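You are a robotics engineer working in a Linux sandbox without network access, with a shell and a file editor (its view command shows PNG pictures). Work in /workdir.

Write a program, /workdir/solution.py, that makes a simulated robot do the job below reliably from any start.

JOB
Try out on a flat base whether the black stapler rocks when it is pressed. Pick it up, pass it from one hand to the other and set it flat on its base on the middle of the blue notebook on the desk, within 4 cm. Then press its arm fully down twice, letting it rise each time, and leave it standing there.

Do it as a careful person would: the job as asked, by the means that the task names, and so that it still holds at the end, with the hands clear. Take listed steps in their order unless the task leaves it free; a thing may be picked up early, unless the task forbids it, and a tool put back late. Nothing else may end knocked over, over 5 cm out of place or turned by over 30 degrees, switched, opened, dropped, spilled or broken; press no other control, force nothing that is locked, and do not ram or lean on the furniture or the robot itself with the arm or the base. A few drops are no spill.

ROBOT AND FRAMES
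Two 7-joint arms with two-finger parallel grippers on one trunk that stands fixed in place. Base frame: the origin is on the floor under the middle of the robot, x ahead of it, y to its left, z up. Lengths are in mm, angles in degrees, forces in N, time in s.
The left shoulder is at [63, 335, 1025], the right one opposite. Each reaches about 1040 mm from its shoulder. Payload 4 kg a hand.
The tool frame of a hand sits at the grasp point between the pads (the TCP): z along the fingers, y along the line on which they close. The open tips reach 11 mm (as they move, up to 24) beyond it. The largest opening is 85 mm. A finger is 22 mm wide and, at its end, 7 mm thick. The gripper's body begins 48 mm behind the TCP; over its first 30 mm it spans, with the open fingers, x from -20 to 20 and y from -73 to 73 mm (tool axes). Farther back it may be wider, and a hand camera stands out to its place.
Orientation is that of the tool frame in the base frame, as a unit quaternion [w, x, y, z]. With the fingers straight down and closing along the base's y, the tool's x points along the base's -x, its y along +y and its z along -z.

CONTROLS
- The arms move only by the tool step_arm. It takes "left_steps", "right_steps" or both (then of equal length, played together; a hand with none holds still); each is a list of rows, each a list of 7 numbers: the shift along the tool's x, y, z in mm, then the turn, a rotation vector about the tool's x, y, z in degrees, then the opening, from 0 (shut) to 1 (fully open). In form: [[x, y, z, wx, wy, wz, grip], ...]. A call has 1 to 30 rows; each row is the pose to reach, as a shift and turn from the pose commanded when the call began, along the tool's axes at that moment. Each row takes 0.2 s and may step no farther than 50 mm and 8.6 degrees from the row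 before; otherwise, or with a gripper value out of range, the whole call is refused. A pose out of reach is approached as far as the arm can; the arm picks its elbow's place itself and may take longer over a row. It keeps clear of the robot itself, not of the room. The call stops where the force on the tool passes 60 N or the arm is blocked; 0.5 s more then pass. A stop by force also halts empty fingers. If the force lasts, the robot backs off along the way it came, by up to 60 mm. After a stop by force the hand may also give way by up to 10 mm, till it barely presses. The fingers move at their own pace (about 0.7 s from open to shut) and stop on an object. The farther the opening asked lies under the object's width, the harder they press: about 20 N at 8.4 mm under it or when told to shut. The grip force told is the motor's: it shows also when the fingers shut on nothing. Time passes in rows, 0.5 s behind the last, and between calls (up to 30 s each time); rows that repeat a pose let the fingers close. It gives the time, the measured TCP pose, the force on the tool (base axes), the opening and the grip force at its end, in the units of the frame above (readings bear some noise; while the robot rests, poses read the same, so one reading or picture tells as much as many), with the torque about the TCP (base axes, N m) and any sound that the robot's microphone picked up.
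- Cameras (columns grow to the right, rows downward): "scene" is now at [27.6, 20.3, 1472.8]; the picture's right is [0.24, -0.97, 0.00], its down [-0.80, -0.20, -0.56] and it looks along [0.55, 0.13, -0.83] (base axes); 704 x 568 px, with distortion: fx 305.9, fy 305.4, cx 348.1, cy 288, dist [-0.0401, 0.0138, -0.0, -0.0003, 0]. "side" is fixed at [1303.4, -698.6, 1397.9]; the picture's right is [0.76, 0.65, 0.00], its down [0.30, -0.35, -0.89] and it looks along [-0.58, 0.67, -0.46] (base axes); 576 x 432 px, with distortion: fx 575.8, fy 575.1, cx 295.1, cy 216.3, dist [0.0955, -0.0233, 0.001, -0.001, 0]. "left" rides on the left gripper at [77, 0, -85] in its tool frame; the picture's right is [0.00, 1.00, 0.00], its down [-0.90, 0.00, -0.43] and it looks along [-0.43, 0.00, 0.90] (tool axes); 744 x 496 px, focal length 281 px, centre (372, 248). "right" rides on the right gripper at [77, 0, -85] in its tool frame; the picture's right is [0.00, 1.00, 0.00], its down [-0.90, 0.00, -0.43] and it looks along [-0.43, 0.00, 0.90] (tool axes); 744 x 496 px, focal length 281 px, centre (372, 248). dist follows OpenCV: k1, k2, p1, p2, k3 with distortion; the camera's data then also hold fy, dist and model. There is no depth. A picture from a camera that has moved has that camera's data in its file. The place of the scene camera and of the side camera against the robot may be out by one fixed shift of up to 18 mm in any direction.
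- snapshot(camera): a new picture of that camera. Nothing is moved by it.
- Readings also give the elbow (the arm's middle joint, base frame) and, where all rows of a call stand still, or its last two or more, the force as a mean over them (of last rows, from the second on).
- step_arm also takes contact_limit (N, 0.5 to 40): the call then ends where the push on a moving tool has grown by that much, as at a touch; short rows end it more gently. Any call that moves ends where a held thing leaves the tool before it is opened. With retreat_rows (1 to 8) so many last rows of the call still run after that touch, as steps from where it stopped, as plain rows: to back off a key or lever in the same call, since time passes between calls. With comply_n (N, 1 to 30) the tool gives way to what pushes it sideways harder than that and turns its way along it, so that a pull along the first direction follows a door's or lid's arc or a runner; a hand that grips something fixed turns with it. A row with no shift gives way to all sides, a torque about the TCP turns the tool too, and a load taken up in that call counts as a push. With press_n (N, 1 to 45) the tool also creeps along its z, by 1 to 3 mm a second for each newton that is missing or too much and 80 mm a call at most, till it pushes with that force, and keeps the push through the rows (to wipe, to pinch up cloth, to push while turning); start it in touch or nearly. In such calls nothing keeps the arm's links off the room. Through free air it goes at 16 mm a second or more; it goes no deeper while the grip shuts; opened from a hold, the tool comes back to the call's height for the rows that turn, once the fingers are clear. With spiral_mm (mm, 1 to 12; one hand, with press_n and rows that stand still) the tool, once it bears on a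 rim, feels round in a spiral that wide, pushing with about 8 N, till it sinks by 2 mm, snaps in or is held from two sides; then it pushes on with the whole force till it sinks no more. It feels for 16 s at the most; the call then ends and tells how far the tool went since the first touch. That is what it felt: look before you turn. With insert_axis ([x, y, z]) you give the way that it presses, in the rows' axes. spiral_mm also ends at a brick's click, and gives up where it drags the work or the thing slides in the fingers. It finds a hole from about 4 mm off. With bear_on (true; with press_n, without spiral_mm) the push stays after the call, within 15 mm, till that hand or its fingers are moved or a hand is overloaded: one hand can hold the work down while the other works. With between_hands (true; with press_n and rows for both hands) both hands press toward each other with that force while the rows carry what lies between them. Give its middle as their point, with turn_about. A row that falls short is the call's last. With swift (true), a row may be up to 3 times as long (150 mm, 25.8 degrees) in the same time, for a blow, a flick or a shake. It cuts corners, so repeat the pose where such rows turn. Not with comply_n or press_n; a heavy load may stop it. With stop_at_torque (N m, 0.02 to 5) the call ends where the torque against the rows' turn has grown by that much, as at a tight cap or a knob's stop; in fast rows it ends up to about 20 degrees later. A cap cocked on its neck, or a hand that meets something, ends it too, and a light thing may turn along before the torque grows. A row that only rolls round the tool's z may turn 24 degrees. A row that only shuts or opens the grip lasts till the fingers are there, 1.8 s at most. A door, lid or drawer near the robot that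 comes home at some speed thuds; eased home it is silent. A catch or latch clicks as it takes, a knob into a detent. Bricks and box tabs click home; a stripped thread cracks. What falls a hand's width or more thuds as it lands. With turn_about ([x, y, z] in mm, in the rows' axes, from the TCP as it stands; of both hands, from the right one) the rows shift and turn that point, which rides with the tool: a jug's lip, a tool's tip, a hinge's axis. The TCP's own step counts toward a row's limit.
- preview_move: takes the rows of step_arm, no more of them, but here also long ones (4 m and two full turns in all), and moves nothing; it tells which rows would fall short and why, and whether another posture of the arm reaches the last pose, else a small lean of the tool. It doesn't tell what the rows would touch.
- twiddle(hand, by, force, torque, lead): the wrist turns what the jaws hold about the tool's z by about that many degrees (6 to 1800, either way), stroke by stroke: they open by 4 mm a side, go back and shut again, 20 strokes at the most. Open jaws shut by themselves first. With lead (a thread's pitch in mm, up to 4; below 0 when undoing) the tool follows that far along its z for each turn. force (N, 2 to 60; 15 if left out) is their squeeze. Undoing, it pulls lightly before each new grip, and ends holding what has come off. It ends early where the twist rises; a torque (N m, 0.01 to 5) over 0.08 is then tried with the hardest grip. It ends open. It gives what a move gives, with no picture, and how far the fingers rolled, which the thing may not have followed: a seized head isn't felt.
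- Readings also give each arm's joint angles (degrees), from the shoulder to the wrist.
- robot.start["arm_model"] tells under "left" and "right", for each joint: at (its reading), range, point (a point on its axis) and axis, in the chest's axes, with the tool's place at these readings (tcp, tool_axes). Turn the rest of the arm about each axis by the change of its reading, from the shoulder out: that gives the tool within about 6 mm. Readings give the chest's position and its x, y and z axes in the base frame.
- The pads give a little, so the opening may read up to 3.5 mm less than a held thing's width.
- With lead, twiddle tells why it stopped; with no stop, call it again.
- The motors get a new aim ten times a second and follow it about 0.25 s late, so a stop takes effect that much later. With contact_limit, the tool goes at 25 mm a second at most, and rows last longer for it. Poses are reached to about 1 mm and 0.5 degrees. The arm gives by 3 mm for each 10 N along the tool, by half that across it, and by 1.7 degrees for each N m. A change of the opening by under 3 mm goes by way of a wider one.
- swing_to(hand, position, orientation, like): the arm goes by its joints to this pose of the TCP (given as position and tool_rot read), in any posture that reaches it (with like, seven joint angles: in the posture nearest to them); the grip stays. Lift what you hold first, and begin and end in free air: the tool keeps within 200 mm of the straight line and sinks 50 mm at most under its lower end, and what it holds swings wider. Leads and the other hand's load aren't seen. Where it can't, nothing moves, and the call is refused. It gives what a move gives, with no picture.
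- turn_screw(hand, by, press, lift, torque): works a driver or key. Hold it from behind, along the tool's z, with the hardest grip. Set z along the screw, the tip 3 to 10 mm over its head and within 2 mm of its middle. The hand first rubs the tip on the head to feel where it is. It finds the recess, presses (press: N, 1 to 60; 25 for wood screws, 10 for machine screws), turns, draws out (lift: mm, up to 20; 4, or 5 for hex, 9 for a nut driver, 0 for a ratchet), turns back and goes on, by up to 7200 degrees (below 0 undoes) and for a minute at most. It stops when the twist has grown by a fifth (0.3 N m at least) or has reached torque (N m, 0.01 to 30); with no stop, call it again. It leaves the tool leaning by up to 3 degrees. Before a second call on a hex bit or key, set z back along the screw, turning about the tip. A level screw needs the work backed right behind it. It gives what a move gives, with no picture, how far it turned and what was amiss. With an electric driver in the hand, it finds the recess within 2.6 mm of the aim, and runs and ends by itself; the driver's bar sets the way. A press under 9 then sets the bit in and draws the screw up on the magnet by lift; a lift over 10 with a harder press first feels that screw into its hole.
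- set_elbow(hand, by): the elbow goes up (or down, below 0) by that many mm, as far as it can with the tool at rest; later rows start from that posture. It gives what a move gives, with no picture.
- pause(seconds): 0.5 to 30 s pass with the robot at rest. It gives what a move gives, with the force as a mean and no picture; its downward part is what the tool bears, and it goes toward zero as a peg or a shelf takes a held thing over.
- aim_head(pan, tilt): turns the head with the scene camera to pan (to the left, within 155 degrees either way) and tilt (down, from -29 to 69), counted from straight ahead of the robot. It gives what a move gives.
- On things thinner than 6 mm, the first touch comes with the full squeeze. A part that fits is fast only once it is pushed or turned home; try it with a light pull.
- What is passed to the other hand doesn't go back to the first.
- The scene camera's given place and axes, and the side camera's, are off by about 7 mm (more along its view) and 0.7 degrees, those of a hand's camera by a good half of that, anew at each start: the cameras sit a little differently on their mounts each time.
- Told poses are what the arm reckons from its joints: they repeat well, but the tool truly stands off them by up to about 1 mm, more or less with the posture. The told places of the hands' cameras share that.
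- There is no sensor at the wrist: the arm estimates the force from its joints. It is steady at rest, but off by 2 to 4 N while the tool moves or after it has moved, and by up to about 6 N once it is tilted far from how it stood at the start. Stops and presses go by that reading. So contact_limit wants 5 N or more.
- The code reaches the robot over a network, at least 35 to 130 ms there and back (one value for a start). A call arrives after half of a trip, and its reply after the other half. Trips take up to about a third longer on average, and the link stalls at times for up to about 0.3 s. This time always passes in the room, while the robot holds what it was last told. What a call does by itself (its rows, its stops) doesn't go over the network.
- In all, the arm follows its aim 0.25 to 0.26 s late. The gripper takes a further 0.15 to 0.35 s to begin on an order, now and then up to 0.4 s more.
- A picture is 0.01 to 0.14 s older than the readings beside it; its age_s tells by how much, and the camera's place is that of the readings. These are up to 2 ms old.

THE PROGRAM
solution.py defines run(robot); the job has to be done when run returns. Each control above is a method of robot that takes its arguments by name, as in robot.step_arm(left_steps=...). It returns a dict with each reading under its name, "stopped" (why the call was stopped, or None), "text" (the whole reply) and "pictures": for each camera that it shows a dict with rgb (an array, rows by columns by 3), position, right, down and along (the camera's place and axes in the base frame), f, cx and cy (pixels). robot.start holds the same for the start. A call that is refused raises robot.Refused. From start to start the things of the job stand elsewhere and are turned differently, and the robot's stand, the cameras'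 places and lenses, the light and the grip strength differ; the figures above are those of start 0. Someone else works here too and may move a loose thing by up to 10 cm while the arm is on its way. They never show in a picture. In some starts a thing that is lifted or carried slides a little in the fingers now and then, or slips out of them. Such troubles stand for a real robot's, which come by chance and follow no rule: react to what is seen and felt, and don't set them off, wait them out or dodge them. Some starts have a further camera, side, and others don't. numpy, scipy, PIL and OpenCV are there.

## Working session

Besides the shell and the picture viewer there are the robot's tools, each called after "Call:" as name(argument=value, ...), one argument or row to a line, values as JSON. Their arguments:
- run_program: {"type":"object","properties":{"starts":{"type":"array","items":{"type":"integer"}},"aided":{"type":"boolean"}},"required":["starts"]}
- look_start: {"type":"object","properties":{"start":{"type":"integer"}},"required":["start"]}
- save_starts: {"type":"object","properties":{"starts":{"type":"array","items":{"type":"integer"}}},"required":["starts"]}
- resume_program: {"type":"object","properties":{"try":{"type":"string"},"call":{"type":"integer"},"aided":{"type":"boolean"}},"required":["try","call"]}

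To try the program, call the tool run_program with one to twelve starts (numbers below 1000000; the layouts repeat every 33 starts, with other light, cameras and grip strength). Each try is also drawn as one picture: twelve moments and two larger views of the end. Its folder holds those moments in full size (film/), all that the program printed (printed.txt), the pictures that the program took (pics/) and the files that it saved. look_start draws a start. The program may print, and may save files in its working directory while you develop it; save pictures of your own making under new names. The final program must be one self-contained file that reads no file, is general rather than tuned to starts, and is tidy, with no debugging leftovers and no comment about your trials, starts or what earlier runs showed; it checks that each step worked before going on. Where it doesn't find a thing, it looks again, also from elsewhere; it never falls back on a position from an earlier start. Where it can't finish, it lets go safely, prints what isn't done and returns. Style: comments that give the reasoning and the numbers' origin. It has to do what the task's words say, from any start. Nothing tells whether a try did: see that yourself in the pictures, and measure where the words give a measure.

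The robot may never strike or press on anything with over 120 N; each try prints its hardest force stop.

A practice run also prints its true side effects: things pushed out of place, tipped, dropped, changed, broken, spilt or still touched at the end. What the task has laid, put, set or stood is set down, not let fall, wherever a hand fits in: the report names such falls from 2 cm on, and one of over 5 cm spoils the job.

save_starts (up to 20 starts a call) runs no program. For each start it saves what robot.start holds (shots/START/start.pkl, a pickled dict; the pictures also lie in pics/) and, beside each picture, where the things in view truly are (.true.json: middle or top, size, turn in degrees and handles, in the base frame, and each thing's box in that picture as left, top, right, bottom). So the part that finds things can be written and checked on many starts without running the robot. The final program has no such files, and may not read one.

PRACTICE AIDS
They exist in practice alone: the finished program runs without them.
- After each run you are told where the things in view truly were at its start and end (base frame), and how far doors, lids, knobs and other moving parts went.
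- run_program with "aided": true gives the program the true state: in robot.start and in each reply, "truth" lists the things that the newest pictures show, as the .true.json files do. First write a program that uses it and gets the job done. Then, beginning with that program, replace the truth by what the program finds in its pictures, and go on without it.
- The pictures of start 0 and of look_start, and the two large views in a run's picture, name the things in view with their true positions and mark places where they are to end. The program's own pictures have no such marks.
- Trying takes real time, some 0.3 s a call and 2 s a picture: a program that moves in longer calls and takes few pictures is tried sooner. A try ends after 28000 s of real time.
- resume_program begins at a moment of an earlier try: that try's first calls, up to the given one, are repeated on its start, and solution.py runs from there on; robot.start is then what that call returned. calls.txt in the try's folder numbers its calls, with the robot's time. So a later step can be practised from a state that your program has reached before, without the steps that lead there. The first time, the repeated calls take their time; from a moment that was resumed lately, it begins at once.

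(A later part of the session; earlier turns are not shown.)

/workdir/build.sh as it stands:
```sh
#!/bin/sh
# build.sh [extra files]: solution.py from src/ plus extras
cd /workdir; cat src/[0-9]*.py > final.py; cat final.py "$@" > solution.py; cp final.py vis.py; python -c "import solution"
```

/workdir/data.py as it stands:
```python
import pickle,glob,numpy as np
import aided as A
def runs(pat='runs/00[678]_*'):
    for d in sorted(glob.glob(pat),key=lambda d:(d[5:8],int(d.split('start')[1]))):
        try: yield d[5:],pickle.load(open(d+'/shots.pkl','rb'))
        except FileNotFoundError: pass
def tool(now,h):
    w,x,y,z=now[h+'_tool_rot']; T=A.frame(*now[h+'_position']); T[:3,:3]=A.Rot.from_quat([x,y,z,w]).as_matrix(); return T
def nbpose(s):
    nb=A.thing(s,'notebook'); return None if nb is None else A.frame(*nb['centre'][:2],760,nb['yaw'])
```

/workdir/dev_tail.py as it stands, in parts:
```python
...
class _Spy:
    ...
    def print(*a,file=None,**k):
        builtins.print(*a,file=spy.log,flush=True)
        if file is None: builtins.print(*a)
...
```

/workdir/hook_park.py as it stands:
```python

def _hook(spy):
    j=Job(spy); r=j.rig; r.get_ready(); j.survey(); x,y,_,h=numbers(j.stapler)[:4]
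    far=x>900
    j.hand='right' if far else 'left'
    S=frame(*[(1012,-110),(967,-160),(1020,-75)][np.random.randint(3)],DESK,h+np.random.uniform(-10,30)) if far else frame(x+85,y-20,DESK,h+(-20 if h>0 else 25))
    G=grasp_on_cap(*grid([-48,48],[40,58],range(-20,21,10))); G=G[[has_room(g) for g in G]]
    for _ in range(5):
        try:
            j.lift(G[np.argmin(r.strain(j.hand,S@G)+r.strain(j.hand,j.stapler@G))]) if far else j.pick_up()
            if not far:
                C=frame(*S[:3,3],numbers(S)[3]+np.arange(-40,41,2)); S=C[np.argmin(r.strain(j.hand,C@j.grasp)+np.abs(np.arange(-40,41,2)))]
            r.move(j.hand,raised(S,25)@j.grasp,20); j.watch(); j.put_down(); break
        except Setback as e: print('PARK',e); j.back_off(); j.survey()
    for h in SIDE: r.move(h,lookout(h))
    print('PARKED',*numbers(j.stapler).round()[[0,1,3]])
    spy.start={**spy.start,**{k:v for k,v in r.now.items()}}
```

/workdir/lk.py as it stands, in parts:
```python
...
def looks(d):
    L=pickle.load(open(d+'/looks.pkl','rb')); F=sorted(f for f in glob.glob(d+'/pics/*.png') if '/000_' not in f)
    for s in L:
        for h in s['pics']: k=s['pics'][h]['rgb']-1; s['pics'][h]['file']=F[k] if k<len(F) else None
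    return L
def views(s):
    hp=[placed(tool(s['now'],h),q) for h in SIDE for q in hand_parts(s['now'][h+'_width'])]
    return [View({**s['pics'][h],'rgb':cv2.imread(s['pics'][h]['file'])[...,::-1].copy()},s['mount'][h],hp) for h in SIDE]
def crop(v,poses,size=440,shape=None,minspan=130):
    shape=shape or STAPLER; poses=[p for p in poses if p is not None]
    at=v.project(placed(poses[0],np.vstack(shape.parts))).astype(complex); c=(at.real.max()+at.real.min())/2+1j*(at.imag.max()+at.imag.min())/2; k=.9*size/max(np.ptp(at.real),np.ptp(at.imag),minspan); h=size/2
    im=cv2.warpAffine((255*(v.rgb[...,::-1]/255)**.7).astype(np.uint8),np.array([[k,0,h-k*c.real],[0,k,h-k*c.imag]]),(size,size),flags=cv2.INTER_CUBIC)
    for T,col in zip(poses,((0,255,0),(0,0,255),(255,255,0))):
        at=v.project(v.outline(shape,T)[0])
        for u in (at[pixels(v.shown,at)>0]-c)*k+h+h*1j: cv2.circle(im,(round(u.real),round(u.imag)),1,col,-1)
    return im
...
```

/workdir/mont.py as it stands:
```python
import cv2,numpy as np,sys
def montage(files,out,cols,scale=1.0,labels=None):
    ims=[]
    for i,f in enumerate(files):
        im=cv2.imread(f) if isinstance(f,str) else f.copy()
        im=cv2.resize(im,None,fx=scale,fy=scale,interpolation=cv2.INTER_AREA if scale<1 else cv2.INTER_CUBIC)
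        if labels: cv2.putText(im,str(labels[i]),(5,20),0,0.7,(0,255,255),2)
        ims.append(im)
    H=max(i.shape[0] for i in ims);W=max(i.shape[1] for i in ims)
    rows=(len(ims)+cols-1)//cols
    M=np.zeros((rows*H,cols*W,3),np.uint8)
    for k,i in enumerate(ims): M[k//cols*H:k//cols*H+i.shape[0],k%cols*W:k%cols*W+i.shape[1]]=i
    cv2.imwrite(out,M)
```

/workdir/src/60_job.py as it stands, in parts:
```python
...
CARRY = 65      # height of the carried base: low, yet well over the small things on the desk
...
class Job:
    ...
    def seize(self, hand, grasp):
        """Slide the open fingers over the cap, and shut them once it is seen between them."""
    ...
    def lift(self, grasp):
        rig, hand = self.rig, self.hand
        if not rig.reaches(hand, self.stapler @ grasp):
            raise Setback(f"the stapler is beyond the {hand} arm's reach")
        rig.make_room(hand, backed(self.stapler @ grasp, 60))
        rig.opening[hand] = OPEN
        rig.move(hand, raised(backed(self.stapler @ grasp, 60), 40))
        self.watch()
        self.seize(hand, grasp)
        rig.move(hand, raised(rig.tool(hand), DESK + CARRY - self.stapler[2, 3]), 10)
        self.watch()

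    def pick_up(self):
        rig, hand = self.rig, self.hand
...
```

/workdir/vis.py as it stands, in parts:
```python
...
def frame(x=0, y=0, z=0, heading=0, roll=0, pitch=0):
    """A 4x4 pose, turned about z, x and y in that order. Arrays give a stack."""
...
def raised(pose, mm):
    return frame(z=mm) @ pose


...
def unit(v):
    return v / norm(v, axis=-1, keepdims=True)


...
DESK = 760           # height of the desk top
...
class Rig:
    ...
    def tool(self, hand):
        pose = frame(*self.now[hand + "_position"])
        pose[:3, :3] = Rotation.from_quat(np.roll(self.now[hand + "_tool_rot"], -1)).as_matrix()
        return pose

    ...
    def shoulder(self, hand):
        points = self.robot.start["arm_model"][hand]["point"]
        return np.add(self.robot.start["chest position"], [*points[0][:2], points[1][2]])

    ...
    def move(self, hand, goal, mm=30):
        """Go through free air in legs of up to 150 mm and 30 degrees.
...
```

Call:
run_program(
  starts=[230,296,362,263,228,219,138,221],
)

```text
start 230: the program ran to its end; ended at 569 s after 313 calls; force stops 0; side effects: none; picture: runs/024_start230/film.png
truly, at the start (base frame, mm): stapler middle [926.0, -71.0, 776.0], turned 173.0 degrees; notebook middle [851.0, -363.0, 766.0], turned -153.0 degrees; stapler arm middle [925.0, -71.0, 801.0], turned to -0.0 degrees (shut 0.0, open 9.0)
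truly, at the end (base frame, mm): stapler middle [851.0, -365.0, 789.0], turned 25.0 degrees; notebook middle [851.0, -363.0, 766.0], turned -153.0 degrees; stapler arm middle [853.0, -365.0, 814.0], turned to -0.0 degrees (shut 0.0, open 9.0)
truly, parts that move: stapler arm turns from 0 (shut) to 9 (open) degrees: -0 at the start, -0 to 9 on the way, -0 at the end; front wheel turns from 0 (shut) to 360 (open) degrees: 0 at the start, 0 to 0 on the way, 0 at the end; rear wheel turns from 0 (shut) to 360 (open) degrees: 0 at the start, 0 to 0 on the way, 0 at the end
PARKED 968.0 -160.0 -164.0
Setback: the left arm was stopped: stopped in row 7 (left hand): the arm was blocked; the commanded pose is now the measured one.
Setback: the left arm was stopped: stopped in row 7 (left hand): the arm was blocked; the commanded pose is now the measured one.
Setback: the left arm was stopped: stopped in row 7 (left hand): the arm was blocked; the commanded pose is now the measured one.
Setback: the left arm was stopped: stopped in row 7 (left hand): the arm was blocked; the commanded pose is now the measured one.
Setback: the left arm fell short of its goal.
Setback: the left arm was stopped: stopped in row 7 (left hand): the arm was blocked; the commanded pose is now the measured one.
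Setback: the left arm was stopped: stopped in row 7 (left hand): the arm was blocked; the commanded pose is now the measured one.
Done: the stapler stands 15 mm from the notebook's middle, and wasn't seen to rock when pressed.
elbow 522 low scores [0.46, 0.46, 0.48]

start 296: the program ran to its end; ended at 456 s after 163 calls; force stops 0; side effects: none; picture: runs/024_start296/film.png
truly, at the start (base frame, mm): stapler middle [926.0, -71.0, 776.0], turned 173.0 degrees; notebook middle [851.0, -363.0, 766.0], turned -153.0 degrees; stapler arm middle [925.0, -71.0, 801.0], turned to -0.0 degrees (shut 0.0, open 9.0)
truly, at the end (base frame, mm): stapler middle [1021.0, -73.0, 776.0], turned -159.0 degrees; notebook middle [851.0, -363.0, 766.0], turned -153.0 degrees; stapler arm middle [1019.0, -73.0, 801.0], turned to -0.0 degrees (shut 0.0, open 9.0)
truly, parts that move: stapler arm turns from 0 (shut) to 9 (open) degrees: -0 at the start, -0 to -0 on the way, -0 at the end; front wheel turns from 0 (shut) to 360 (open) degrees: 0 at the start, 0 to 0 on the way, 0 at the end; rear wheel turns from 0 (shut) to 360 (open) degrees: 0 at the start, 0 to 0 on the way, 0 at the end
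PARKED 1020.0 -73.0 -159.0
Setback: the stapler is beyond the left arm's reach.
Setback: the stapler is beyond the left arm's reach.
Setback: the stapler is beyond the left arm's reach.
Setback: the stapler is beyond the left arm's reach.
Setback: the stapler is beyond the left arm's reach.
Setback: the stapler is beyond the left arm's reach.
Setback: the stapler is beyond the left arm's reach.
Setback: the stapler is beyond the left arm's reach.
Setback: the stapler is beyond the left arm's reach.
Setback: the stapler is beyond the left arm's reach.
Setback: the stapler is beyond the left arm's reach.
Setback: the stapler is beyond the left arm's reach.
Setback: the stapler is beyond the left arm's reach.
Setback: the stapler is beyond the left arm's reach.
Setback: the stapler is beyond the left arm's reach.
Not done: passing the stapler to the other hand, setting it on the middle of the notebook, pressing it twice.
elbow 441 low scores [0.42, 0.42, 0.42]

start 362: the program ran to its end; ended at 494 s after 278 calls; force stops 0; side effects: none; picture: runs/024_start362/film.png
truly, at the start (base frame, mm): stapler middle [926.0, -71.0, 776.0], turned 173.0 degrees; notebook middle [851.0, -363.0, 766.0], turned -153.0 degrees; stapler arm middle [925.0, -71.0, 801.0], turned to -0.0 degrees (shut 0.0, open 9.0)
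truly, at the end (base frame, mm): stapler middle [851.0, -362.0, 789.0], turned 24.0 degrees; notebook middle [851.0, -363.0, 766.0], turned -153.0 degrees; stapler arm middle [852.0, -362.0, 814.0], turned to -0.0 degrees (shut 0.0, open 9.0)
truly, parts that move: stapler arm turns from 0 (shut) to 9 (open) degrees: -0 at the start, -0 to 9 on the way, -0 at the end; front wheel turns from 0 (shut) to 360 (open) degrees: 0 at the start, 0 to 0 on the way, 0 at the end; rear wheel turns from 0 (shut) to 360 (open) degrees: 0 at the start, 0 to 0 on the way, 0 at the end
PARKED 1013.0 -110.0 167.0
Setback: the left arm was stopped: stopped in row 7 (left hand): the arm was blocked; the commanded pose is now the measured one.
Setback: the left arm was stopped: stopped in row 7 (left hand): the arm was blocked; the commanded pose is now the measured one.
Setback: the left arm was stopped: stopped in row 7 (left hand): the arm was blocked; the commanded pose is now the measured one.
Setback: the left arm was stopped: stopped in row 7 (left hand): the arm was blocked; the commanded pose is now the measured one.
Setback: the left arm was stopped: stopped in row 7 (left hand): the arm was blocked; the commanded pose is now the measured one.
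Setback: the left arm was stopped: stopped in row 7 (left hand): the arm was blocked; the commanded pose is now the measured one.
Done: the stapler stands 13 mm from the notebook's middle, and wasn't seen to rock when pressed.
elbow 484 low scores [0.49, 0.52, 0.52]

start 263: the program ran to its end; ended at 439 s after 272 calls; force stops 0; side effects: none; picture: runs/024_start263/film.png
truly, at the start (base frame, mm): stapler middle [926.0, -71.0, 776.0], turned 173.0 degrees; notebook middle [851.0, -363.0, 766.0], turned -153.0 degrees; stapler arm middle [925.0, -71.0, 801.0], turned to -0.0 degrees (shut 0.0, open 9.0)
truly, at the end (base frame, mm): stapler middle [850.0, -362.0, 789.0], turned 25.0 degrees; notebook middle [851.0, -363.0, 766.0], turned -153.0 degrees; stapler arm middle [851.0, -361.0, 814.0], turned to -0.0 degrees (shut 0.0, open 9.0)
truly, parts that move: stapler arm turns from 0 (shut) to 9 (open) degrees: -0 at the start, -0 to 9 on the way, -0 at the end; front wheel turns from 0 (shut) to 360 (open) degrees: 0 at the start, 0 to 0 on the way, 0 at the end; rear wheel turns from 0 (shut) to 360 (open) degrees: 0 at the start, 0 to 0 on the way, 0 at the end
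PARKED 1013.0 -110.0 169.0
Setback: the left arm was stopped: stopped in row 7 (left hand): the arm was blocked; the commanded pose is now the measured one.
Setback: the left arm was stopped: stopped in row 7 (left hand): the arm was blocked; the commanded pose is now the measured one.
Setback: the left arm was stopped: stopped in row 7 (left hand): the arm was blocked; the commanded pose is now the measured one.
Setback: the left arm was stopped: stopped in row 7 (left hand): the arm was blocked; the commanded pose is now the measured one.
Setback: the stapler slipped out of the fingers.
Setback: the stapler slipped out of the fingers.
Done: the stapler stands 5 mm from the notebook's middle, and wasn't seen to rock when pressed.
elbow 476 low scores [0.41, 0.49, 0.5]

start 228: the program ran to its end; ended at 237 s after 148 calls; force stops 0; side effects: none; picture: runs/024_start228/film.png
truly, at the start (base frame, mm): stapler middle [872.0, 131.0, 776.0], turned 94.0 degrees; notebook middle [873.0, -127.0, 766.0], turned 95.0 degrees; stapler arm middle [872.0, 132.0, 801.0], turned to -0.0 degrees (shut 0.0, open 9.0)
truly, at the end (base frame, mm): stapler middle [874.0, -122.0, 789.0], turned 61.0 degrees; notebook middle [873.0, -127.0, 766.0], turned 95.0 degrees; stapler arm middle [875.0, -121.0, 814.0], turned to -0.0 degrees (shut 0.0, open 9.0)
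truly, parts that move: stapler arm turns from 0 (shut) to 9 (open) degrees: -0 at the start, -0 to 9 on the way, -0 at the end; rear wheel turns from 0 (shut) to 360 (open) degrees: 0 at the start, 0 to 0 on the way, 0 at the end; front wheel turns from 0 (shut) to 360 (open) degrees: 0 at the start, 0 to 0 on the way, 0 at the end
PARK the left arm fell short of its goal
PARKED 960.0 109.0 127.0
Done: the stapler stands 7 mm from the notebook's middle, and wasn't seen to rock when pressed.
elbow 420 low scores [0.42, 0.45, 0.46]

start 219: the program ran to its end; ended at 309 s after 143 calls; force stops 0; side effects: none; picture: runs/024_start219/film.png
truly, at the start (base frame, mm): stapler middle [830.0, 74.0, 776.0], turned 93.0 degrees; notebook middle [788.0, -323.0, 766.0], turned -152.0 degrees; stapler arm middle [830.0, 75.0, 801.0], turned to -0.0 degrees (shut 0.0, open 9.0)
truly, at the end (base frame, mm): stapler middle [877.0, 45.0, 779.0], turned 100.0 degrees; notebook middle [788.0, -323.0, 766.0], turned -152.0 degrees; stapler arm middle [852.0, 42.0, 778.0], turned to -0.0 degrees (shut 0.0, open 9.0)
truly, parts that move: stapler arm turns from 0 (shut) to 9 (open) degrees: -0 at the start, -0 to -0 on the way, -0 at the end; rear wheel turns from 0 (shut) to 360 (open) degrees: 0 at the start, 0 to 0 on the way, 0 at the end; front wheel turns from 0 (shut) to 360 (open) degrees: 0 at the start, 0 to 0 on the way, 0 at the end
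PARK the stapler is no longer where it was
PARK the stapler is no longer where it was
PARKED 917.0 52.0 106.0
Setback: the stapler is beyond the left arm's reach.
Setback: the stapler is beyond the left arm's reach.
Setback: the stapler is beyond the left arm's reach.
Setback: the stapler is beyond the left arm's reach.
Setback: the stapler is beyond the left arm's reach.
Setback: the stapler is beyond the left arm's reach.
Setback: the stapler is beyond the left arm's reach.
Setback: the stapler is beyond the left arm's reach.
Setback: the stapler is beyond the left arm's reach.
Setback: the stapler is beyond the left arm's reach.
Setback: the stapler is beyond the left arm's reach.
Setback: the stapler is beyond the left arm's reach.
Setback: the stapler is beyond the left arm's reach.
Setback: the stapler is beyond the left arm's reach.
Setback: the stapler is beyond the left arm's reach.
Not done: passing the stapler to the other hand, setting it on the middle of the notebook, pressing it twice.
elbow 429 low scores [0.14, 0.18, 0.44]

start 138: the program ran to its end; ended at 228 s after 142 calls; force stops 0; side effects: none; picture: runs/024_start138/film.png
truly, at the start (base frame, mm): stapler middle [811.0, 201.0, 776.0], turned 92.0 degrees; notebook middle [765.0, -177.0, 766.0], turned -3.0 degrees; stapler arm middle [811.0, 202.0, 801.0], turned to -0.0 degrees (shut 0.0, open 9.0)
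truly, at the end (base frame, mm): stapler middle [770.0, -176.0, 789.0], turned 50.0 degrees; notebook middle [765.0, -177.0, 766.0], turned -3.0 degrees; stapler arm middle [771.0, -175.0, 814.0], turned to -0.0 degrees (shut 0.0, open 9.0)
truly, parts that move: stapler arm turns from 0 (shut) to 9 (open) degrees: -0 at the start, -0 to 9 on the way, -0 at the end; rear wheel turns from 0 (shut) to 360 (open) degrees: 0 at the start, 0 to 0 on the way, 0 at the end; front wheel turns from 0 (shut) to 360 (open) degrees: 0 at the start, 0 to 0 on the way, 0 at the end
PARK the stapler slipped out of the fingers
PARKED 890.0 183.0 112.0
Done: the stapler stands 2 mm from the notebook's middle, and wasn't seen to rock when pressed.
elbow 494 low scores [0.49, 0.5, 0.51]

start 221: the program ran to its end; ended at 190 s after 126 calls; force stops 0; side effects: none; picture: runs/024_start221/film.png
truly, at the start (base frame, mm): stapler middle [790.0, 68.0, 776.0], turned -78.0 degrees; notebook middle [902.0, -189.0, 766.0], turned 171.0 degrees; stapler arm middle [790.0, 66.0, 801.0], turned to -0.0 degrees (shut 0.0, open 9.0)
truly, at the end (base frame, mm): stapler middle [899.0, -187.0, 789.0], turned -134.0 degrees; notebook middle [902.0, -189.0, 766.0], turned 171.0 degrees; stapler arm middle [898.0, -188.0, 814.0], turned to -0.0 degrees (shut 0.0, open 9.0)
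truly, parts that move: stapler arm turns from 0 (shut) to 9 (open) degrees: -0 at the start, -0 to 9 on the way, -0 at the end; rear wheel turns from 0 (shut) to 360 (open) degrees: 0 at the start, 0 to 0 on the way, 0 at the end; front wheel turns from 0 (shut) to 360 (open) degrees: 0 at the start, 0 to 0 on the way, 0 at the end; right hutch drawer slides from 0 (shut) to 150 (open) mm: 0 at the start, 0 to 0 on the way, 0 at the end; radio volume knob turns from 0 (shut) to 270 (open) degrees: 0 at the start, 0 to 0 on the way, 0 at the end; radio tuning knob turns from 0 (shut) to 270 (open) degrees: 0 at the start, 0 to 0 on the way, 0 at the end
PARKED 881.0 53.0 -52.0
Done: the stapler stands 3 mm from the notebook's middle, and wasn't seen to rock when pressed.
elbow 442 low scores [0.47, 0.47, 0.48]
```

```bash
cd /workdir && for s in 362 230; do echo "### $s"; awk '/PARKED/{f=1} f{print}' runs/024_start$s/log.txt | awk '/== survey/{s=1} /find_stapler|== pick/{s=0} !s{print}' | cut -c1-130 | grep -B9 -A5 -m1 Setback; done; echo; grep -B34 -A8 PARKED runs/024_start219/log.txt | cut -c1-130
```

```text
### 362
92 step_ l 824 -9 908 -21 8 -60 | F 0 -1 -2 w 75.2 | j 44 56 31 80 26 -13 -42 | e 319 91 1255  
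94 step_ l 913 -75 859 -23 10 -65 | F 0 -1 -1 w 75.2 | j 39 74 31 52 22 -7 -42 | e 378 78 1138  
   follow 0.62 [1013.1, -109.0, 760.0, 166.7, -0.1, 0.2] d [-1.8, 3.5, 0.5, 0.1, -0.0, 0.0]
96 step_ l 912 -80 819 -23 10 -65 | F -1 -2 -2 w 75.2 | j 40 79 34 50 18 -8 -43 | e 379 67 1105  
   follow 0.61 [1013.8, -109.3, 760.3, 166.8, -0.1, 0.2] d [-0.8, 0.1, 0.3, 0.0, -0.0, 0.0]
101 step_ l 965 -99 794 -23 10 -65 | F -2 0 -3 w 75.2 | j 29 92 12 14 25 11 -29 | e 430 130 1010  
   follow 0.58 [1013.3, -109.7, 761.0, 166.7, -0.0, 0.2] d [0.5, 0.5, 0.7, -0.1, 0.1, 0.1]
105 step_ l 965 -98 794 -23 10 -65 | F 1 -2 1 w 34.8 | j 30 92 14 16 25 10 -31 | e 429 128 1012  
108 step_ l 955 -93 801 -24 10 -62 | F 0 -2 -2 w 34.8 | j 29 87 10 21 25 12 -26 | e 429 128 1044 stopped in row 7 (left hand): the
Setback: the left arm was stopped: stopped in row 7 (left hand): the arm was blocked; the commanded pose is now the measured one.
== back_off
110 step_ l 956 -93 796 -24 10 -62 | F 0 1 0 w 34.8 | j 30 88 11 21 25 11 -28 | e 428 127 1039  
112 step_ l 955 -94 797 -24 10 -62 | F -1 -1 -3 w 75.6 | j 29 88 10 21 25 12 -26 | e 429 129 1040  
114 step_ l 938 -88 895 -24 10 -62 | F 1 0 -1 w 75.6 | j 30 74 9 36 25 10 -25 | e 411 130 1142  
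   find_stapler [1000.1, -106.2, 759.6, 157.6, -0.0, 0.1]
### 230
96 step_ l 805 -60 906 -22 -16 -64 | F -1 -1 0 w 75.3 | j 21 56 -10 81 -4 -21 -6 | e 386 211 1263  
98 step_ l 888 -140 857 -24 -20 -70 | F -1 -1 -1 w 75.3 | j 24 75 -13 52 -2 -17 -7 | e 433 170 1137  
   follow 0.54 [967.3, -161.2, 758.9, -164.1, 0.3, 0.0] d [4.2, 0.6, -0.9, -0.0, 0.3, -0.1]
100 step_ l 885 -142 816 -24 -20 -70 | F 0 0 0 w 75.3 | j 24 79 -13 50 0 -20 -7 | e 439 165 1106  
   follow 0.54 [967.3, -160.8, 757.9, -164.0, 0.5, 0.0] d [-0.1, -0.4, -0.9, 0.1, 0.2, -0.0]
104 step_ l 932 -171 795 -24 -21 -71 | F -1 -1 0 w 75.3 | j 27 93 -14 20 1 -4 -8 | e 437 144 1007  
   follow 0.52 [966.9, -161.3, 757.9, -164.0, 0.7, 0.0] d [0.6, 0.4, -0.0, 0.0, 0.1, -0.0]
106 step_ l 932 -172 801 -25 -21 -71 | F -1 -3 2 w 38.7 | j 26 93 -18 20 4 -4 -7 | e 439 148 1007  
109 step_ l 922 -166 804 -23 -20 -67 | F 0 -2 -3 w 38.4 | j 27 88 -11 27 -1 -2 -9 | e 437 145 1044 stopped in row 7 (left hand): t
Setback: the left arm was stopped: stopped in row 7 (left hand): the arm was blocked; the commanded pose is now the measured one.
== back_off
110 step_ l 922 -166 804 -23 -20 -67 | F 1 -2 -3 w 38.4 | j 27 88 -11 27 -1 -2 -9 | e 437 145 1044  
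112 step_ l 921 -167 805 -23 -20 -67 | F 1 -1 -1 w 75.6 | j 27 87 -11 27 -2 -2 -9 | e 437 144 1045  
114 step_ l 905 -157 901 -23 -20 -67 | F 0 -2 -1 w 75.6 | j 27 73 -8 41 -4 -3 -10 | e 422 154 1146  
   find_stapler [969.8, -169.6, 759.7, 170.8, 0.0, 0.1]

87 step_ l 883 133 801 -73 15 -45 | F 0 0 1 w 75.3 | j -6 80 -28 31 -19 50 95 | e 471 379 1103  
90 step_ l 875 146 904 -73 15 -45 | F 0 1 1 w 75.3 | j -7 71 -27 32 -18 56 90 | e 452 385 1166  
== survey
91 step_ l 774 175 953 -58 11 -43 | F 0 -1 1 w 85.2 | j -14 47 -27 75 -23 31 80 | e 355 413 1314  
93 step_ l 672 203 1003 -43 8 -41 | F -2 2 0 w 85.2 | j -15 27 -23 98 -28 23 66 | e 243 384 1400  
94 step_ l 571 232 1052 -27 3 -40 | F 0 2 1 w 85.2 | j -9 8 -14 111 -24 25 43 | e 115 344 1442  
96 step_ l 470 260 1099 -12 0 -38 | F 1 0 2 w 85.2 | j -8 -10 -13 118 -12 35 14 | e -16 325 1439  
96 step_ r 470 -260 1100 12 0 -38 | F 2 0 -2 w 85.2 | j 2 -10 -5 118 -7 34 10 | e -15 -338 1439  
   find_notebook [786.5, -329.5, 759.7, 27.7, -0.2, 0.2]
   follow 0.58 [882.6, 88.7, 760.2, 92.0, 0.1, 0.2] d [-0.2, 1.0, 0.1, 0.1, 0.0, 0.1]
   find_stapler [882.6, 88.7, 760.2, 92.0, 0.1, 0.2]
== pick_up
109 step_ l 568 236 1043 -26 2 -41 | F -1 0 0 w 75.3 | j -6 8 -10 114 -32 23 50 | e 115 342 1442  
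110 step_ l 665 212 988 -40 5 -45 | F 0 0 1 w 75.3 | j -18 28 -24 103 -44 18 81 | e 243 396 1398  
113 step_ l 760 189 932 -54 7 -47 | F -1 1 1 w 75.3 | j -18 47 -27 82 -37 27 91 | e 351 429 1312  
114 step_ l 858 164 877 -68 10 -50 | F 0 1 2 w 75.3 | j -11 70 -24 43 -31 50 96 | e 445 411 1174  
   follow 0.57 [881.3, 92.1, 760.4, 91.8, 0.1, 0.3] d [3.5, 1.2, 0.2, -0.1, 0.1, 0.1]
116 step_ l 856 169 834 -68 10 -50 | F 0 1 0 w 75.3 | j -12 72 -26 46 -31 46 100 | e 450 421 1154  
   follow 0.54 [882.1, 90.9, 760.3, 91.8, 0.1, 0.3] d [-1.3, -0.8, -0.1, -0.0, 0.0, 0.0]
121 step_ l 881 128 798 -68 10 -50 | F -2 2 2 w 75.3 | j -6 80 -24 34 -30 48 96 | e 470 382 1102  
   follow 0.57 [882.1, 90.9, 760.4, 91.8, 0.3, 0.4] d [0.0, 0.1, 0.1, -0.1, 0.1, 0.0]
124 step_ l 882 127 800 -68 10 -50 | F 2 1 4 w 36.3 | j -6 80 -24 34 -30 48 96 | e 470 382 1103  
126 step_ l 881 127 862 -68 10 -50 | F -1 0 -3 w 36.3 | j -6 74 -23 34 -29 52 91 | e 462 379 1140  
   follow 0.44 [890.0, 87.0, 824.2, 106.3, 4.9, -1.1] d [-4.5, 5.9, 1.3, -5.5, 4.4, -1.6]
128 step_ l 904 92 823 -67 14 -52 | F 0 1 -2 w 36.3 | j -3 80 -25 32 -30 44 96 | e 472 358 1104  
   follow 0.46 [917.0, 52.0, 785.4, 106.5, -0.1, 1.9] d [0.4, -0.1, -0.1, -0.4, 0.0, 1.8]
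132 step_ l 905 92 810 -67 14 -52 | F -1 1 2 w 36.3 | j -3 81 -25 31 -30 44 97 | e 474 358 1094 stopped in row 13 (left hand): the
134 step_ l 903 91 810 -67 14 -52 | F 0 0 0 w 75.3 | j -3 81 -25 32 -30 43 98 | e 474 359 1096  
136 step_ l 894 106 911 -67 14 -52 | F 0 1 0 w 75.3 | j -5 71 -24 35 -29 48 91 | e 455 368 1165  
137 step_ l 788 144 958 -53 11 -48 | F 0 1 1 w 75.3 | j -11 47 -26 77 -34 24 85 | e 360 397 1313  
140 step_ l 683 181 1006 -39 7 -45 | F -1 2 1 w 75.3 | j -10 27 -20 99 -38 17 71 | e 247 370 1400  
141 step_ l 575 222 1052 -26 4 -42 | F -1 0 0 w 75.3 | j 1 8 -5 113 -28 21 44 | e 115 335 1442  
143 step_ l 471 260 1101 -12 0 -38 | F 1 0 1 w 75.3 | j 2 -10 -5 117 -7 35 10 | e -13 337 1439  
144 step_ r 470 -260 1100 12 0 -38 | F 2 -2 1 w 85.2 | j 2 -10 -5 118 -7 34 10 | e -14 -338 1439  
PARKED 917.0 52.0 106.0
145 step_ l 429 249 1060 -12 0 -38 | F 0 0 0 w 85.2 | j 4 -14 -6 128 -4 28 5 | e -38 342 1434  
146 step_ r 430 -250 1060 12 0 -38 | F 2 -1 -1 w 85.2 | j 2 -14 -8 128 -6 27 7 | e -40 -339 1433  
== survey
147 step_ l 470 261 1100 -12 0 -38 | F -1 -1 0 w 85.2 | j 5 -10 -2 118 -6 35 9 | e -13 341 1439  
148 step_ r 470 -260 1100 12 0 -38 | F 2 -1 0 w 85.2 | j 2 -10 -4 117 -7 35 10 | e -12 -338 1439  
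   find_notebook [786.1, -329.5, 759.7, 27.6, -0.2, 0.2]
   follow 0.54 [891.2, 45.7, 778.9, -148.4, -89.7, 111.9] d [-1.2, 0.1, -0.2, 0.2, -0.1, 0.3]
   find_stapler [891.2, 45.7, 778.9, -148.4, -89.7, 111.9]
```

```bash
cd /workdir && cat > t15.py <<'E'
import glob,re,numpy as np
o=[]
for r in sorted(glob.glob('runs/02*/log.txt')):
    T=open(r).read().split('\n')
    for i in range(1,len(T)-1):
        m=[re.match(r'(\d+) \S+ ([lr]) (.*?) \|.* w (\S+) \| j (.*?) \|',l) for l in T[i:i+2]]
        if all(m) and 'follow' in T[i-1] and m[0][2]==m[1][2] and 30<float(m[0][4])<45 and int(m[0][3].split()[2])<812:
            p=np.array(m[0][3].split(),int); q=np.array(m[1][3].split(),int); d=np.hypot(p[0]-63,p[1]-(335 if m[0][2]=='l' else -335))
            if d>900: o.append((round(d),r[5:-8],p[5],m[0][5].split()[1],m[0][5].split()[3],q[2]-p[2],'blocked' in T[i+1]))
for x in sorted(o): print(*x)
E
python3 t15.py; cat > t16.py <<'E'
from lk import *
L=looks('runs/024_start219'); k=[i for i,s in enumerate(L) if s['now']['time']>145][0]
ims=[crop(views(L[i])[j],[L[i]['found'][1]],500,minspan=200) for i,j in ((k-1,1),(k,0),(k,1))]
montage(ims,'viz/m.png',3,1,['before','after l','after r'])
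E
python3 t16.py
```

```text
915 021_start329 -50 76 38 65 False
918 021_start263 -55 76 44 63 False
918 021_start329 -50 77 37 64 False
918 021_start362 -50 77 37 63 False
920 021_start230 -55 77 42 65 False
920 021_start296 -56 76 44 63 False
933 024_start362 -55 84 23 -1 False
936 023_start362 -56 79 38 0 False
937 023_start230 -57 80 38 -2 False
937 023_start296 -57 79 38 0 False
946 024_start296 -60 81 42 -1 False
951 024_start230 -60 83 31 63 False
956 024_start362 -55 85 26 71 False
960 024_start263 -61 84 33 63 False
963 024_start230 -60 83 30 14 True
965 024_start362 -60 84 29 17 True
969 024_start230 -60 84 28 17 True
971 024_start230 -60 86 27 44 False
971 024_start263 -60 85 28 81 False
976 024_start362 -60 87 19 6 True
977 023_start230 -56 -84 27 15 True
977 024_start263 -60 88 20 10 True
980 024_start230 -60 86 24 12 True
981 024_start230 -60 86 24 9 True
982 023_start230 -50 86 26 17 True
982 024_start263 -60 87 22 10 True
982 024_start362 -60 91 18 10 True
988 024_start230 -65 89 24 11 True
988 024_start263 -65 88 25 11 True
988 024_start362 -65 93 18 11 True
990 024_start362 -60 91 14 7 True
999 024_start263 -70 92 23 11 True
1001 024_start362 -65 92 16 7 True
1006 024_start230 -71 93 20 3 True
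```

View /workdir/viz/m.png

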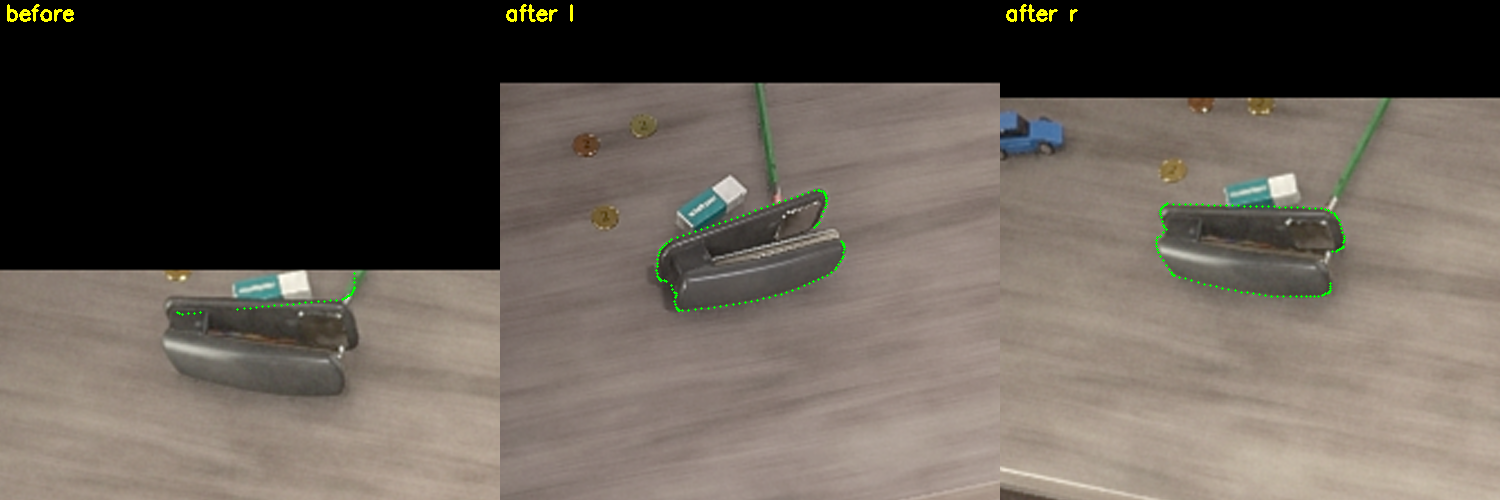

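```bash
cd /workdir && python3 - <<'E'
def sub(f,a,b):
    t=open(f).read(); assert t.count(a)==1,(f,a,t.count(a)); open(f,'w').write(t.replace(a,b))
f='src/60_job.py'
sub(f,'''        self.seize(hand, grasp)
        rig.move(hand, raised(rig.tool(hand), DESK + CARRY''','''        self.seize(hand, grasp)
        out = (rig.tool(hand)[:3, 3] - rig.shoulder(hand))[:2]
        if norm(out) > 940:   # a fully stretched arm can't lift, so it draws the stapler nearer first
            rig.move(hand, frame(*920 * unit(out) - out, 3) @ rig.tool(hand), 10)
        rig.move(hand, raised(rig.tool(hand), DESK + CARRY''')
E
./build.sh dev_tail.py hook_park.py; sed -i 's/\[(1012,-110),(967,-160),(1020,-75)\]/[(1012,-110),(967,-160),(1010,-75)]/; s/uniform(-10,30)/uniform(-15,25)/' hook_park.py; ./build.sh dev_tail.py hook_park.py
```

```text
(no output)
```

Call:
run_program(
  starts=[230,296,362,263],
)

```text
start 230: the program ran to its end; ended at 213 s after 129 calls; force stops 0; side effects: none; picture: runs/025_start230/film.png
truly, at the start (base frame, mm): stapler middle [926.0, -71.0, 776.0], turned 173.0 degrees; notebook middle [851.0, -363.0, 766.0], turned -153.0 degrees; stapler arm middle [925.0, -71.0, 801.0], turned to -0.0 degrees (shut 0.0, open 9.0)
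truly, at the end (base frame, mm): stapler middle [851.0, -365.0, 789.0], turned 26.0 degrees; notebook middle [851.0, -363.0, 766.0], turned -153.0 degrees; stapler arm middle [852.0, -364.0, 814.0], turned to -0.0 degrees (shut 0.0, open 9.0)
truly, parts that move: stapler arm turns from 0 (shut) to 9 (open) degrees: -0 at the start, -0 to 9 on the way, -0 at the end; front wheel turns from 0 (shut) to 360 (open) degrees: 0 at the start, 0 to 0 on the way, 0 at the end; rear wheel turns from 0 (shut) to 360 (open) degrees: 0 at the start, 0 to 0 on the way, 0 at the end
PARKED 1005.0 -76.0 -178.0
Done: the stapler stands 14 mm from the notebook's middle, and wasn't seen to rock when pressed.
elbow 518 low scores [0.4, 0.47, 0.47]

start 296: the program ran to its end; ended at 224 s after 134 calls; force stops 0; side effects: none; picture: runs/025_start296/film.png
truly, at the start (base frame, mm): stapler middle [926.0, -71.0, 776.0], turned 173.0 degrees; notebook middle [851.0, -363.0, 766.0], turned -153.0 degrees; stapler arm middle [925.0, -71.0, 801.0], turned to -0.0 degrees (shut 0.0, open 9.0)
truly, at the end (base frame, mm): stapler middle [851.0, -365.0, 789.0], turned 25.0 degrees; notebook middle [851.0, -363.0, 766.0], turned -153.0 degrees; stapler arm middle [853.0, -365.0, 814.0], turned to -0.0 degrees (shut 0.0, open 9.0)
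truly, parts that move: stapler arm turns from 0 (shut) to 9 (open) degrees: -0 at the start, -0 to 9 on the way, -0 at the end; front wheel turns from 0 (shut) to 360 (open) degrees: 0 at the start, 0 to 0 on the way, 0 at the end; rear wheel turns from 0 (shut) to 360 (open) degrees: 0 at the start, 0 to 0 on the way, 0 at the end
PARKED 1012.0 -109.0 174.0
Done: the stapler stands 6 mm from the notebook's middle, and wasn't seen to rock when pressed.
elbow 523 low scores [0.45, 0.46, 0.46]

start 362: the program ran to its end; ended at 215 s after 127 calls; force stops 0; side effects: none; picture: runs/025_start362/film.png
truly, at the start (base frame, mm): stapler middle [926.0, -71.0, 776.0], turned 173.0 degrees; notebook middle [851.0, -363.0, 766.0], turned -153.0 degrees; stapler arm middle [925.0, -71.0, 801.0], turned to -0.0 degrees (shut 0.0, open 9.0)
truly, at the end (base frame, mm): stapler middle [850.0, -363.0, 789.0], turned 25.0 degrees; notebook middle [851.0, -363.0, 766.0], turned -153.0 degrees; stapler arm middle [851.0, -363.0, 814.0], turned to -0.0 degrees (shut 0.0, open 9.0)
truly, parts that move: stapler arm turns from 0 (shut) to 9 (open) degrees: -0 at the start, -0 to 9 on the way, -0 at the end; front wheel turns from 0 (shut) to 360 (open) degrees: 0 at the start, 0 to 0 on the way, 0 at the end; rear wheel turns from 0 (shut) to 360 (open) degrees: 0 at the start, 0 to 0 on the way, 0 at the end
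PARKED 1012.0 -109.0 161.0
Done: the stapler stands 13 mm from the notebook's middle, and wasn't seen to rock when pressed.
elbow 410 low scores [0.52, 0.52, 0.53]

start 263: the program ran to its end; ended at 199 s after 126 calls; force stops 0; side effects: none; picture: runs/025_start263/film.png
truly, at the start (base frame, mm): stapler middle [926.0, -71.0, 776.0], turned 173.0 degrees; notebook middle [851.0, -363.0, 766.0], turned -153.0 degrees; stapler arm middle [925.0, -71.0, 801.0], turned to -0.0 degrees (shut 0.0, open 9.0)
truly, at the end (base frame, mm): stapler middle [851.0, -364.0, 789.0], turned 25.0 degrees; notebook middle [851.0, -363.0, 766.0], turned -153.0 degrees; stapler arm middle [852.0, -363.0, 814.0], turned to -0.0 degrees (shut 0.0, open 9.0)
truly, parts that move: stapler arm turns from 0 (shut) to 9 (open) degrees: -0 at the start, -0 to 9 on the way, -0 at the end; front wheel turns from 0 (shut) to 360 (open) degrees: 0 at the start, 0 to 0 on the way, 0 at the end; rear wheel turns from 0 (shut) to 360 (open) degrees: 0 at the start, 0 to 0 on the way, 0 at the end
PARKED 1010.0 -74.0 -176.0
Done: the stapler stands 6 mm from the notebook's middle, and wasn't seen to rock when pressed.
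elbow 519 low scores [0.42, 0.46, 0.49]
```

```bash
cd /workdir && ./build.sh && wc -l solution.py && awk 'length>105{print FILENAME":"FNR": "length}' solution.py; python3 - <<'E'
import ast,re
t=open('solution.py').read(); T=ast.parse(t)
names=[n.name for n in ast.walk(T) if isinstance(n,(ast.FunctionDef,ast.ClassDef))]+[x.id for n in T.body if isinstance(n,ast.Assign) for x in ast.walk(n.targets[0]) if isinstance(x,ast.Name)]
print([n for n in names if len(re.findall(r'\b'+n+r'\b',t))<2])
E
grep -n -i -E "trial|start [0-9]|earlier|debug|open\(|pickle" solution.py; sed -n '/^# -* the job/,/def stand_up/p' solution.py
```

```text
911 solution.py
solution.py:283: 109
solution.py:330: 107
solution.py:463: 106
solution.py:706: 106
solution.py:732: 111
solution.py:736: 107
solution.py:840: 111
['run']
# -------------------------------------------------------------------- the job

CARRY = 65      # height of the carried base: low, yet well over the small things on the desk
ATTEMPTS = 15   # slips may come several in a row


def grasp_on_cap(x, lean, roll=0, skew=0):
    """The tool's pose in the stapler's frame, with its pads on the cap's flanks at x.

    The hand leans out over the nearer end, which leaves the other end free. Its camera
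    faces the stapler's middle, or away from it where lean is negative.
    """
    height = np.interp(x, (-25, 35, 55), (46, 38, 33))   # the flanks' lower edge
    return frame(x, 0, height, np.where((x > 0) != (lean < 0), 180, 0) + skew, roll, -lean) @ DOWN


def has_room(grasp):
    """Whether the open hand slides in 4 mm clear of the desk and 6 mm clear of the flanks."""
    x, y, z = placed(inv(grasp), np.vstack(STAPLER.parts[1:])).T
    passed_by = (np.abs(x) < 25) & (z < 25)
    lowest = placed(grasp, np.vstack(hand_parts(OPEN)))[:, 2].min()
    return lowest > 4 and np.abs(y[passed_by]).max() < OPEN / 2 - 6


def squared(stapler, tool):
    """The stapler's pose once the closing pads have turned it to lie along them."""
    skew = (facing(tool) - np.degrees(np.arctan2(stapler[1, 0], stapler[0, 0])) + 90) % 180 - 90
    return frame(*tool[:3, 3], skew) @ frame(*-tool[:3, 3]) @ stapler


class Job:
    def __init__(self, robot):
        self.rig = Rig(robot)
        self.stapler = self.notebook = None   # their poses when last seen
        self.home = None     # where the stapler stood at first
        self.hand = None     # the hand whose turn it is
        self.grasp = None    # the carrier's pose in the stapler's frame
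        self.front = np.inf  # the nearest x known to be over the desk
        self.passed = self.set_down = self.pressed = False
        self.rocking = []    # degrees by which the base tilted, for each full press

    # ---- looking

    def survey(self):
        """Find both things from above, from other lookouts too if need be."""
        notebook = None
        for number in range(len(LOOKOUTS)):
            for hand in SIDE:
                self.rig.opening[hand] = WIDE
                self.rig.move(hand, lookout(hand, number))
                self.rig.untwist(hand, lookout(hand, number))
            views = self.rig.look()
            notebook = find_notebook(views) if notebook is None else notebook
            stapler = None if notebook is None else find_stapler(views, notebook)
            if stapler is not None:
                self.stapler, self.notebook = stapler, notebook
                self.front = min(self.front, placed(stapler, STAPLER.parts[0])[:, 0].min(),
                                 placed(notebook, NOTEBOOK.parts[0])[:, 0].min())
                return
        raise Setback(f"the {'notebook' if notebook is None else 'stapler'} is nowhere to be seen")

    def watch(self):
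        """Measure the stapler anew, in the hand or where it stood, and give the views."""
        carrier, views = self.rig.carrier, self.rig.look()
        expected = self.rig.tool(carrier) @ inv(self.grasp) if carrier else self.stapler
        score, pose = follow(views, expected, held=bool(carrier))
        if score < (IN_HAND if carrier else FOLLOWED):
            raise Setback("the stapler is no longer where it was")
        self.stapler = pose
        if carrier:
            self.grasp = inv(pose) @ self.rig.tool(carrier)
        return views

    def watch_notebook(self):
        """Measure both things; the free hand looks from elsewhere if the notebook is hidden."""
        for number in range(len(LOOKOUTS)):
            if number:
                self.rig.move(OTHER[self.hand], lookout(OTHER[self.hand], number))
            views = self.watch()
            notebook = find_notebook(views)
            if notebook is not None:
                self.notebook = notebook
                return views
        raise Setback("the notebook is out of sight")

    def off_middle(self):
        return norm((self.stapler - self.notebook)[:2, 3])

    def stands_on_middle(self):
        """40 mm are allowed, less 12 for errors. There it either stands flat or has tipped over."""
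        return self.off_middle() < 28 and tilt(self.stapler) < 20

    # ---- the steps

    def seize(self, hand, grasp):
        """Slide the open fingers over the cap, and shut them once it is seen between them."""
        rig = self.rig
        rig.move(hand, backed(self.stapler @ grasp, 60), 20)
        self.watch()
        for _ in range(3):
            rig.glide(hand, self.stapler @ grasp, 5, contact_limit=8)
            self.watch()
            if near(rig.tool(hand), self.stapler @ grasp, 7, 12):
                rig.grip(hand, SHUT)
                break
        if not rig.holds(hand):
            raise Setback("the fingers got no hold of the stapler")
        self.grasp = inv(squared(self.stapler, rig.tool(hand))) @ rig.tool(hand)
        rig.carrier = hand

    def lift(self, grasp):
        rig, hand = self.rig, self.hand
        if not rig.reaches(hand, self.stapler @ grasp):
            raise Setback(f"the stapler is beyond the {hand} arm's reach")
        rig.make_room(hand, backed(self.stapler @ grasp, 60))
        rig.opening[hand] = OPEN
        rig.move(hand, raised(backed(self.stapler @ grasp, 60), 40))
        self.watch()
        self.seize(hand, grasp)
        out = (rig.tool(hand)[:3, 3] - rig.shoulder(hand))[:2]
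        if norm(out) > 940:   # a fully stretched arm can't lift, so it draws the stapler nearer first
            rig.move(hand, frame(*920 * unit(out) - out, 3) @ rig.tool(hand), 10)
        rig.move(hand, raised(rig.tool(hand), DESK + CARRY - self.stapler[2, 3]), 10)
        self.watch()

    def pick_up(self):
        rig, hand = self.rig, self.hand
        x, lean, roll, skew = grid((-50, -36, 36, 50), (-12, *range(30, 71, 5)),
                                   range(-25, 26, 5), range(-40, 41, 10))
        grasps = grasp_on_cap(x, lean, roll, skew)
        tools = self.stapler @ grasps
        cost = rig.strain(hand, tools) + rig.strain(hand, backed(tools, 60))
        # Best is a square grip near the middle, leaning 40 degrees; the others reach farther.
        cost += over(np.abs(x), 36) / 2 + (roll / 7) ** 2 + (skew / 10) ** 2
        cost += np.where(lean > 0, ((lean - 40) / 20) ** 2, 1)
        # The end on the hand's own side needs the least turning afterwards.
        cost += 2 * (1 - np.sign(x) * self.stapler[1, 0] * SIDE[hand])
        self.lift(next(filter(has_room, grasps[cost.argsort()])))

    def stand_up(self):
```

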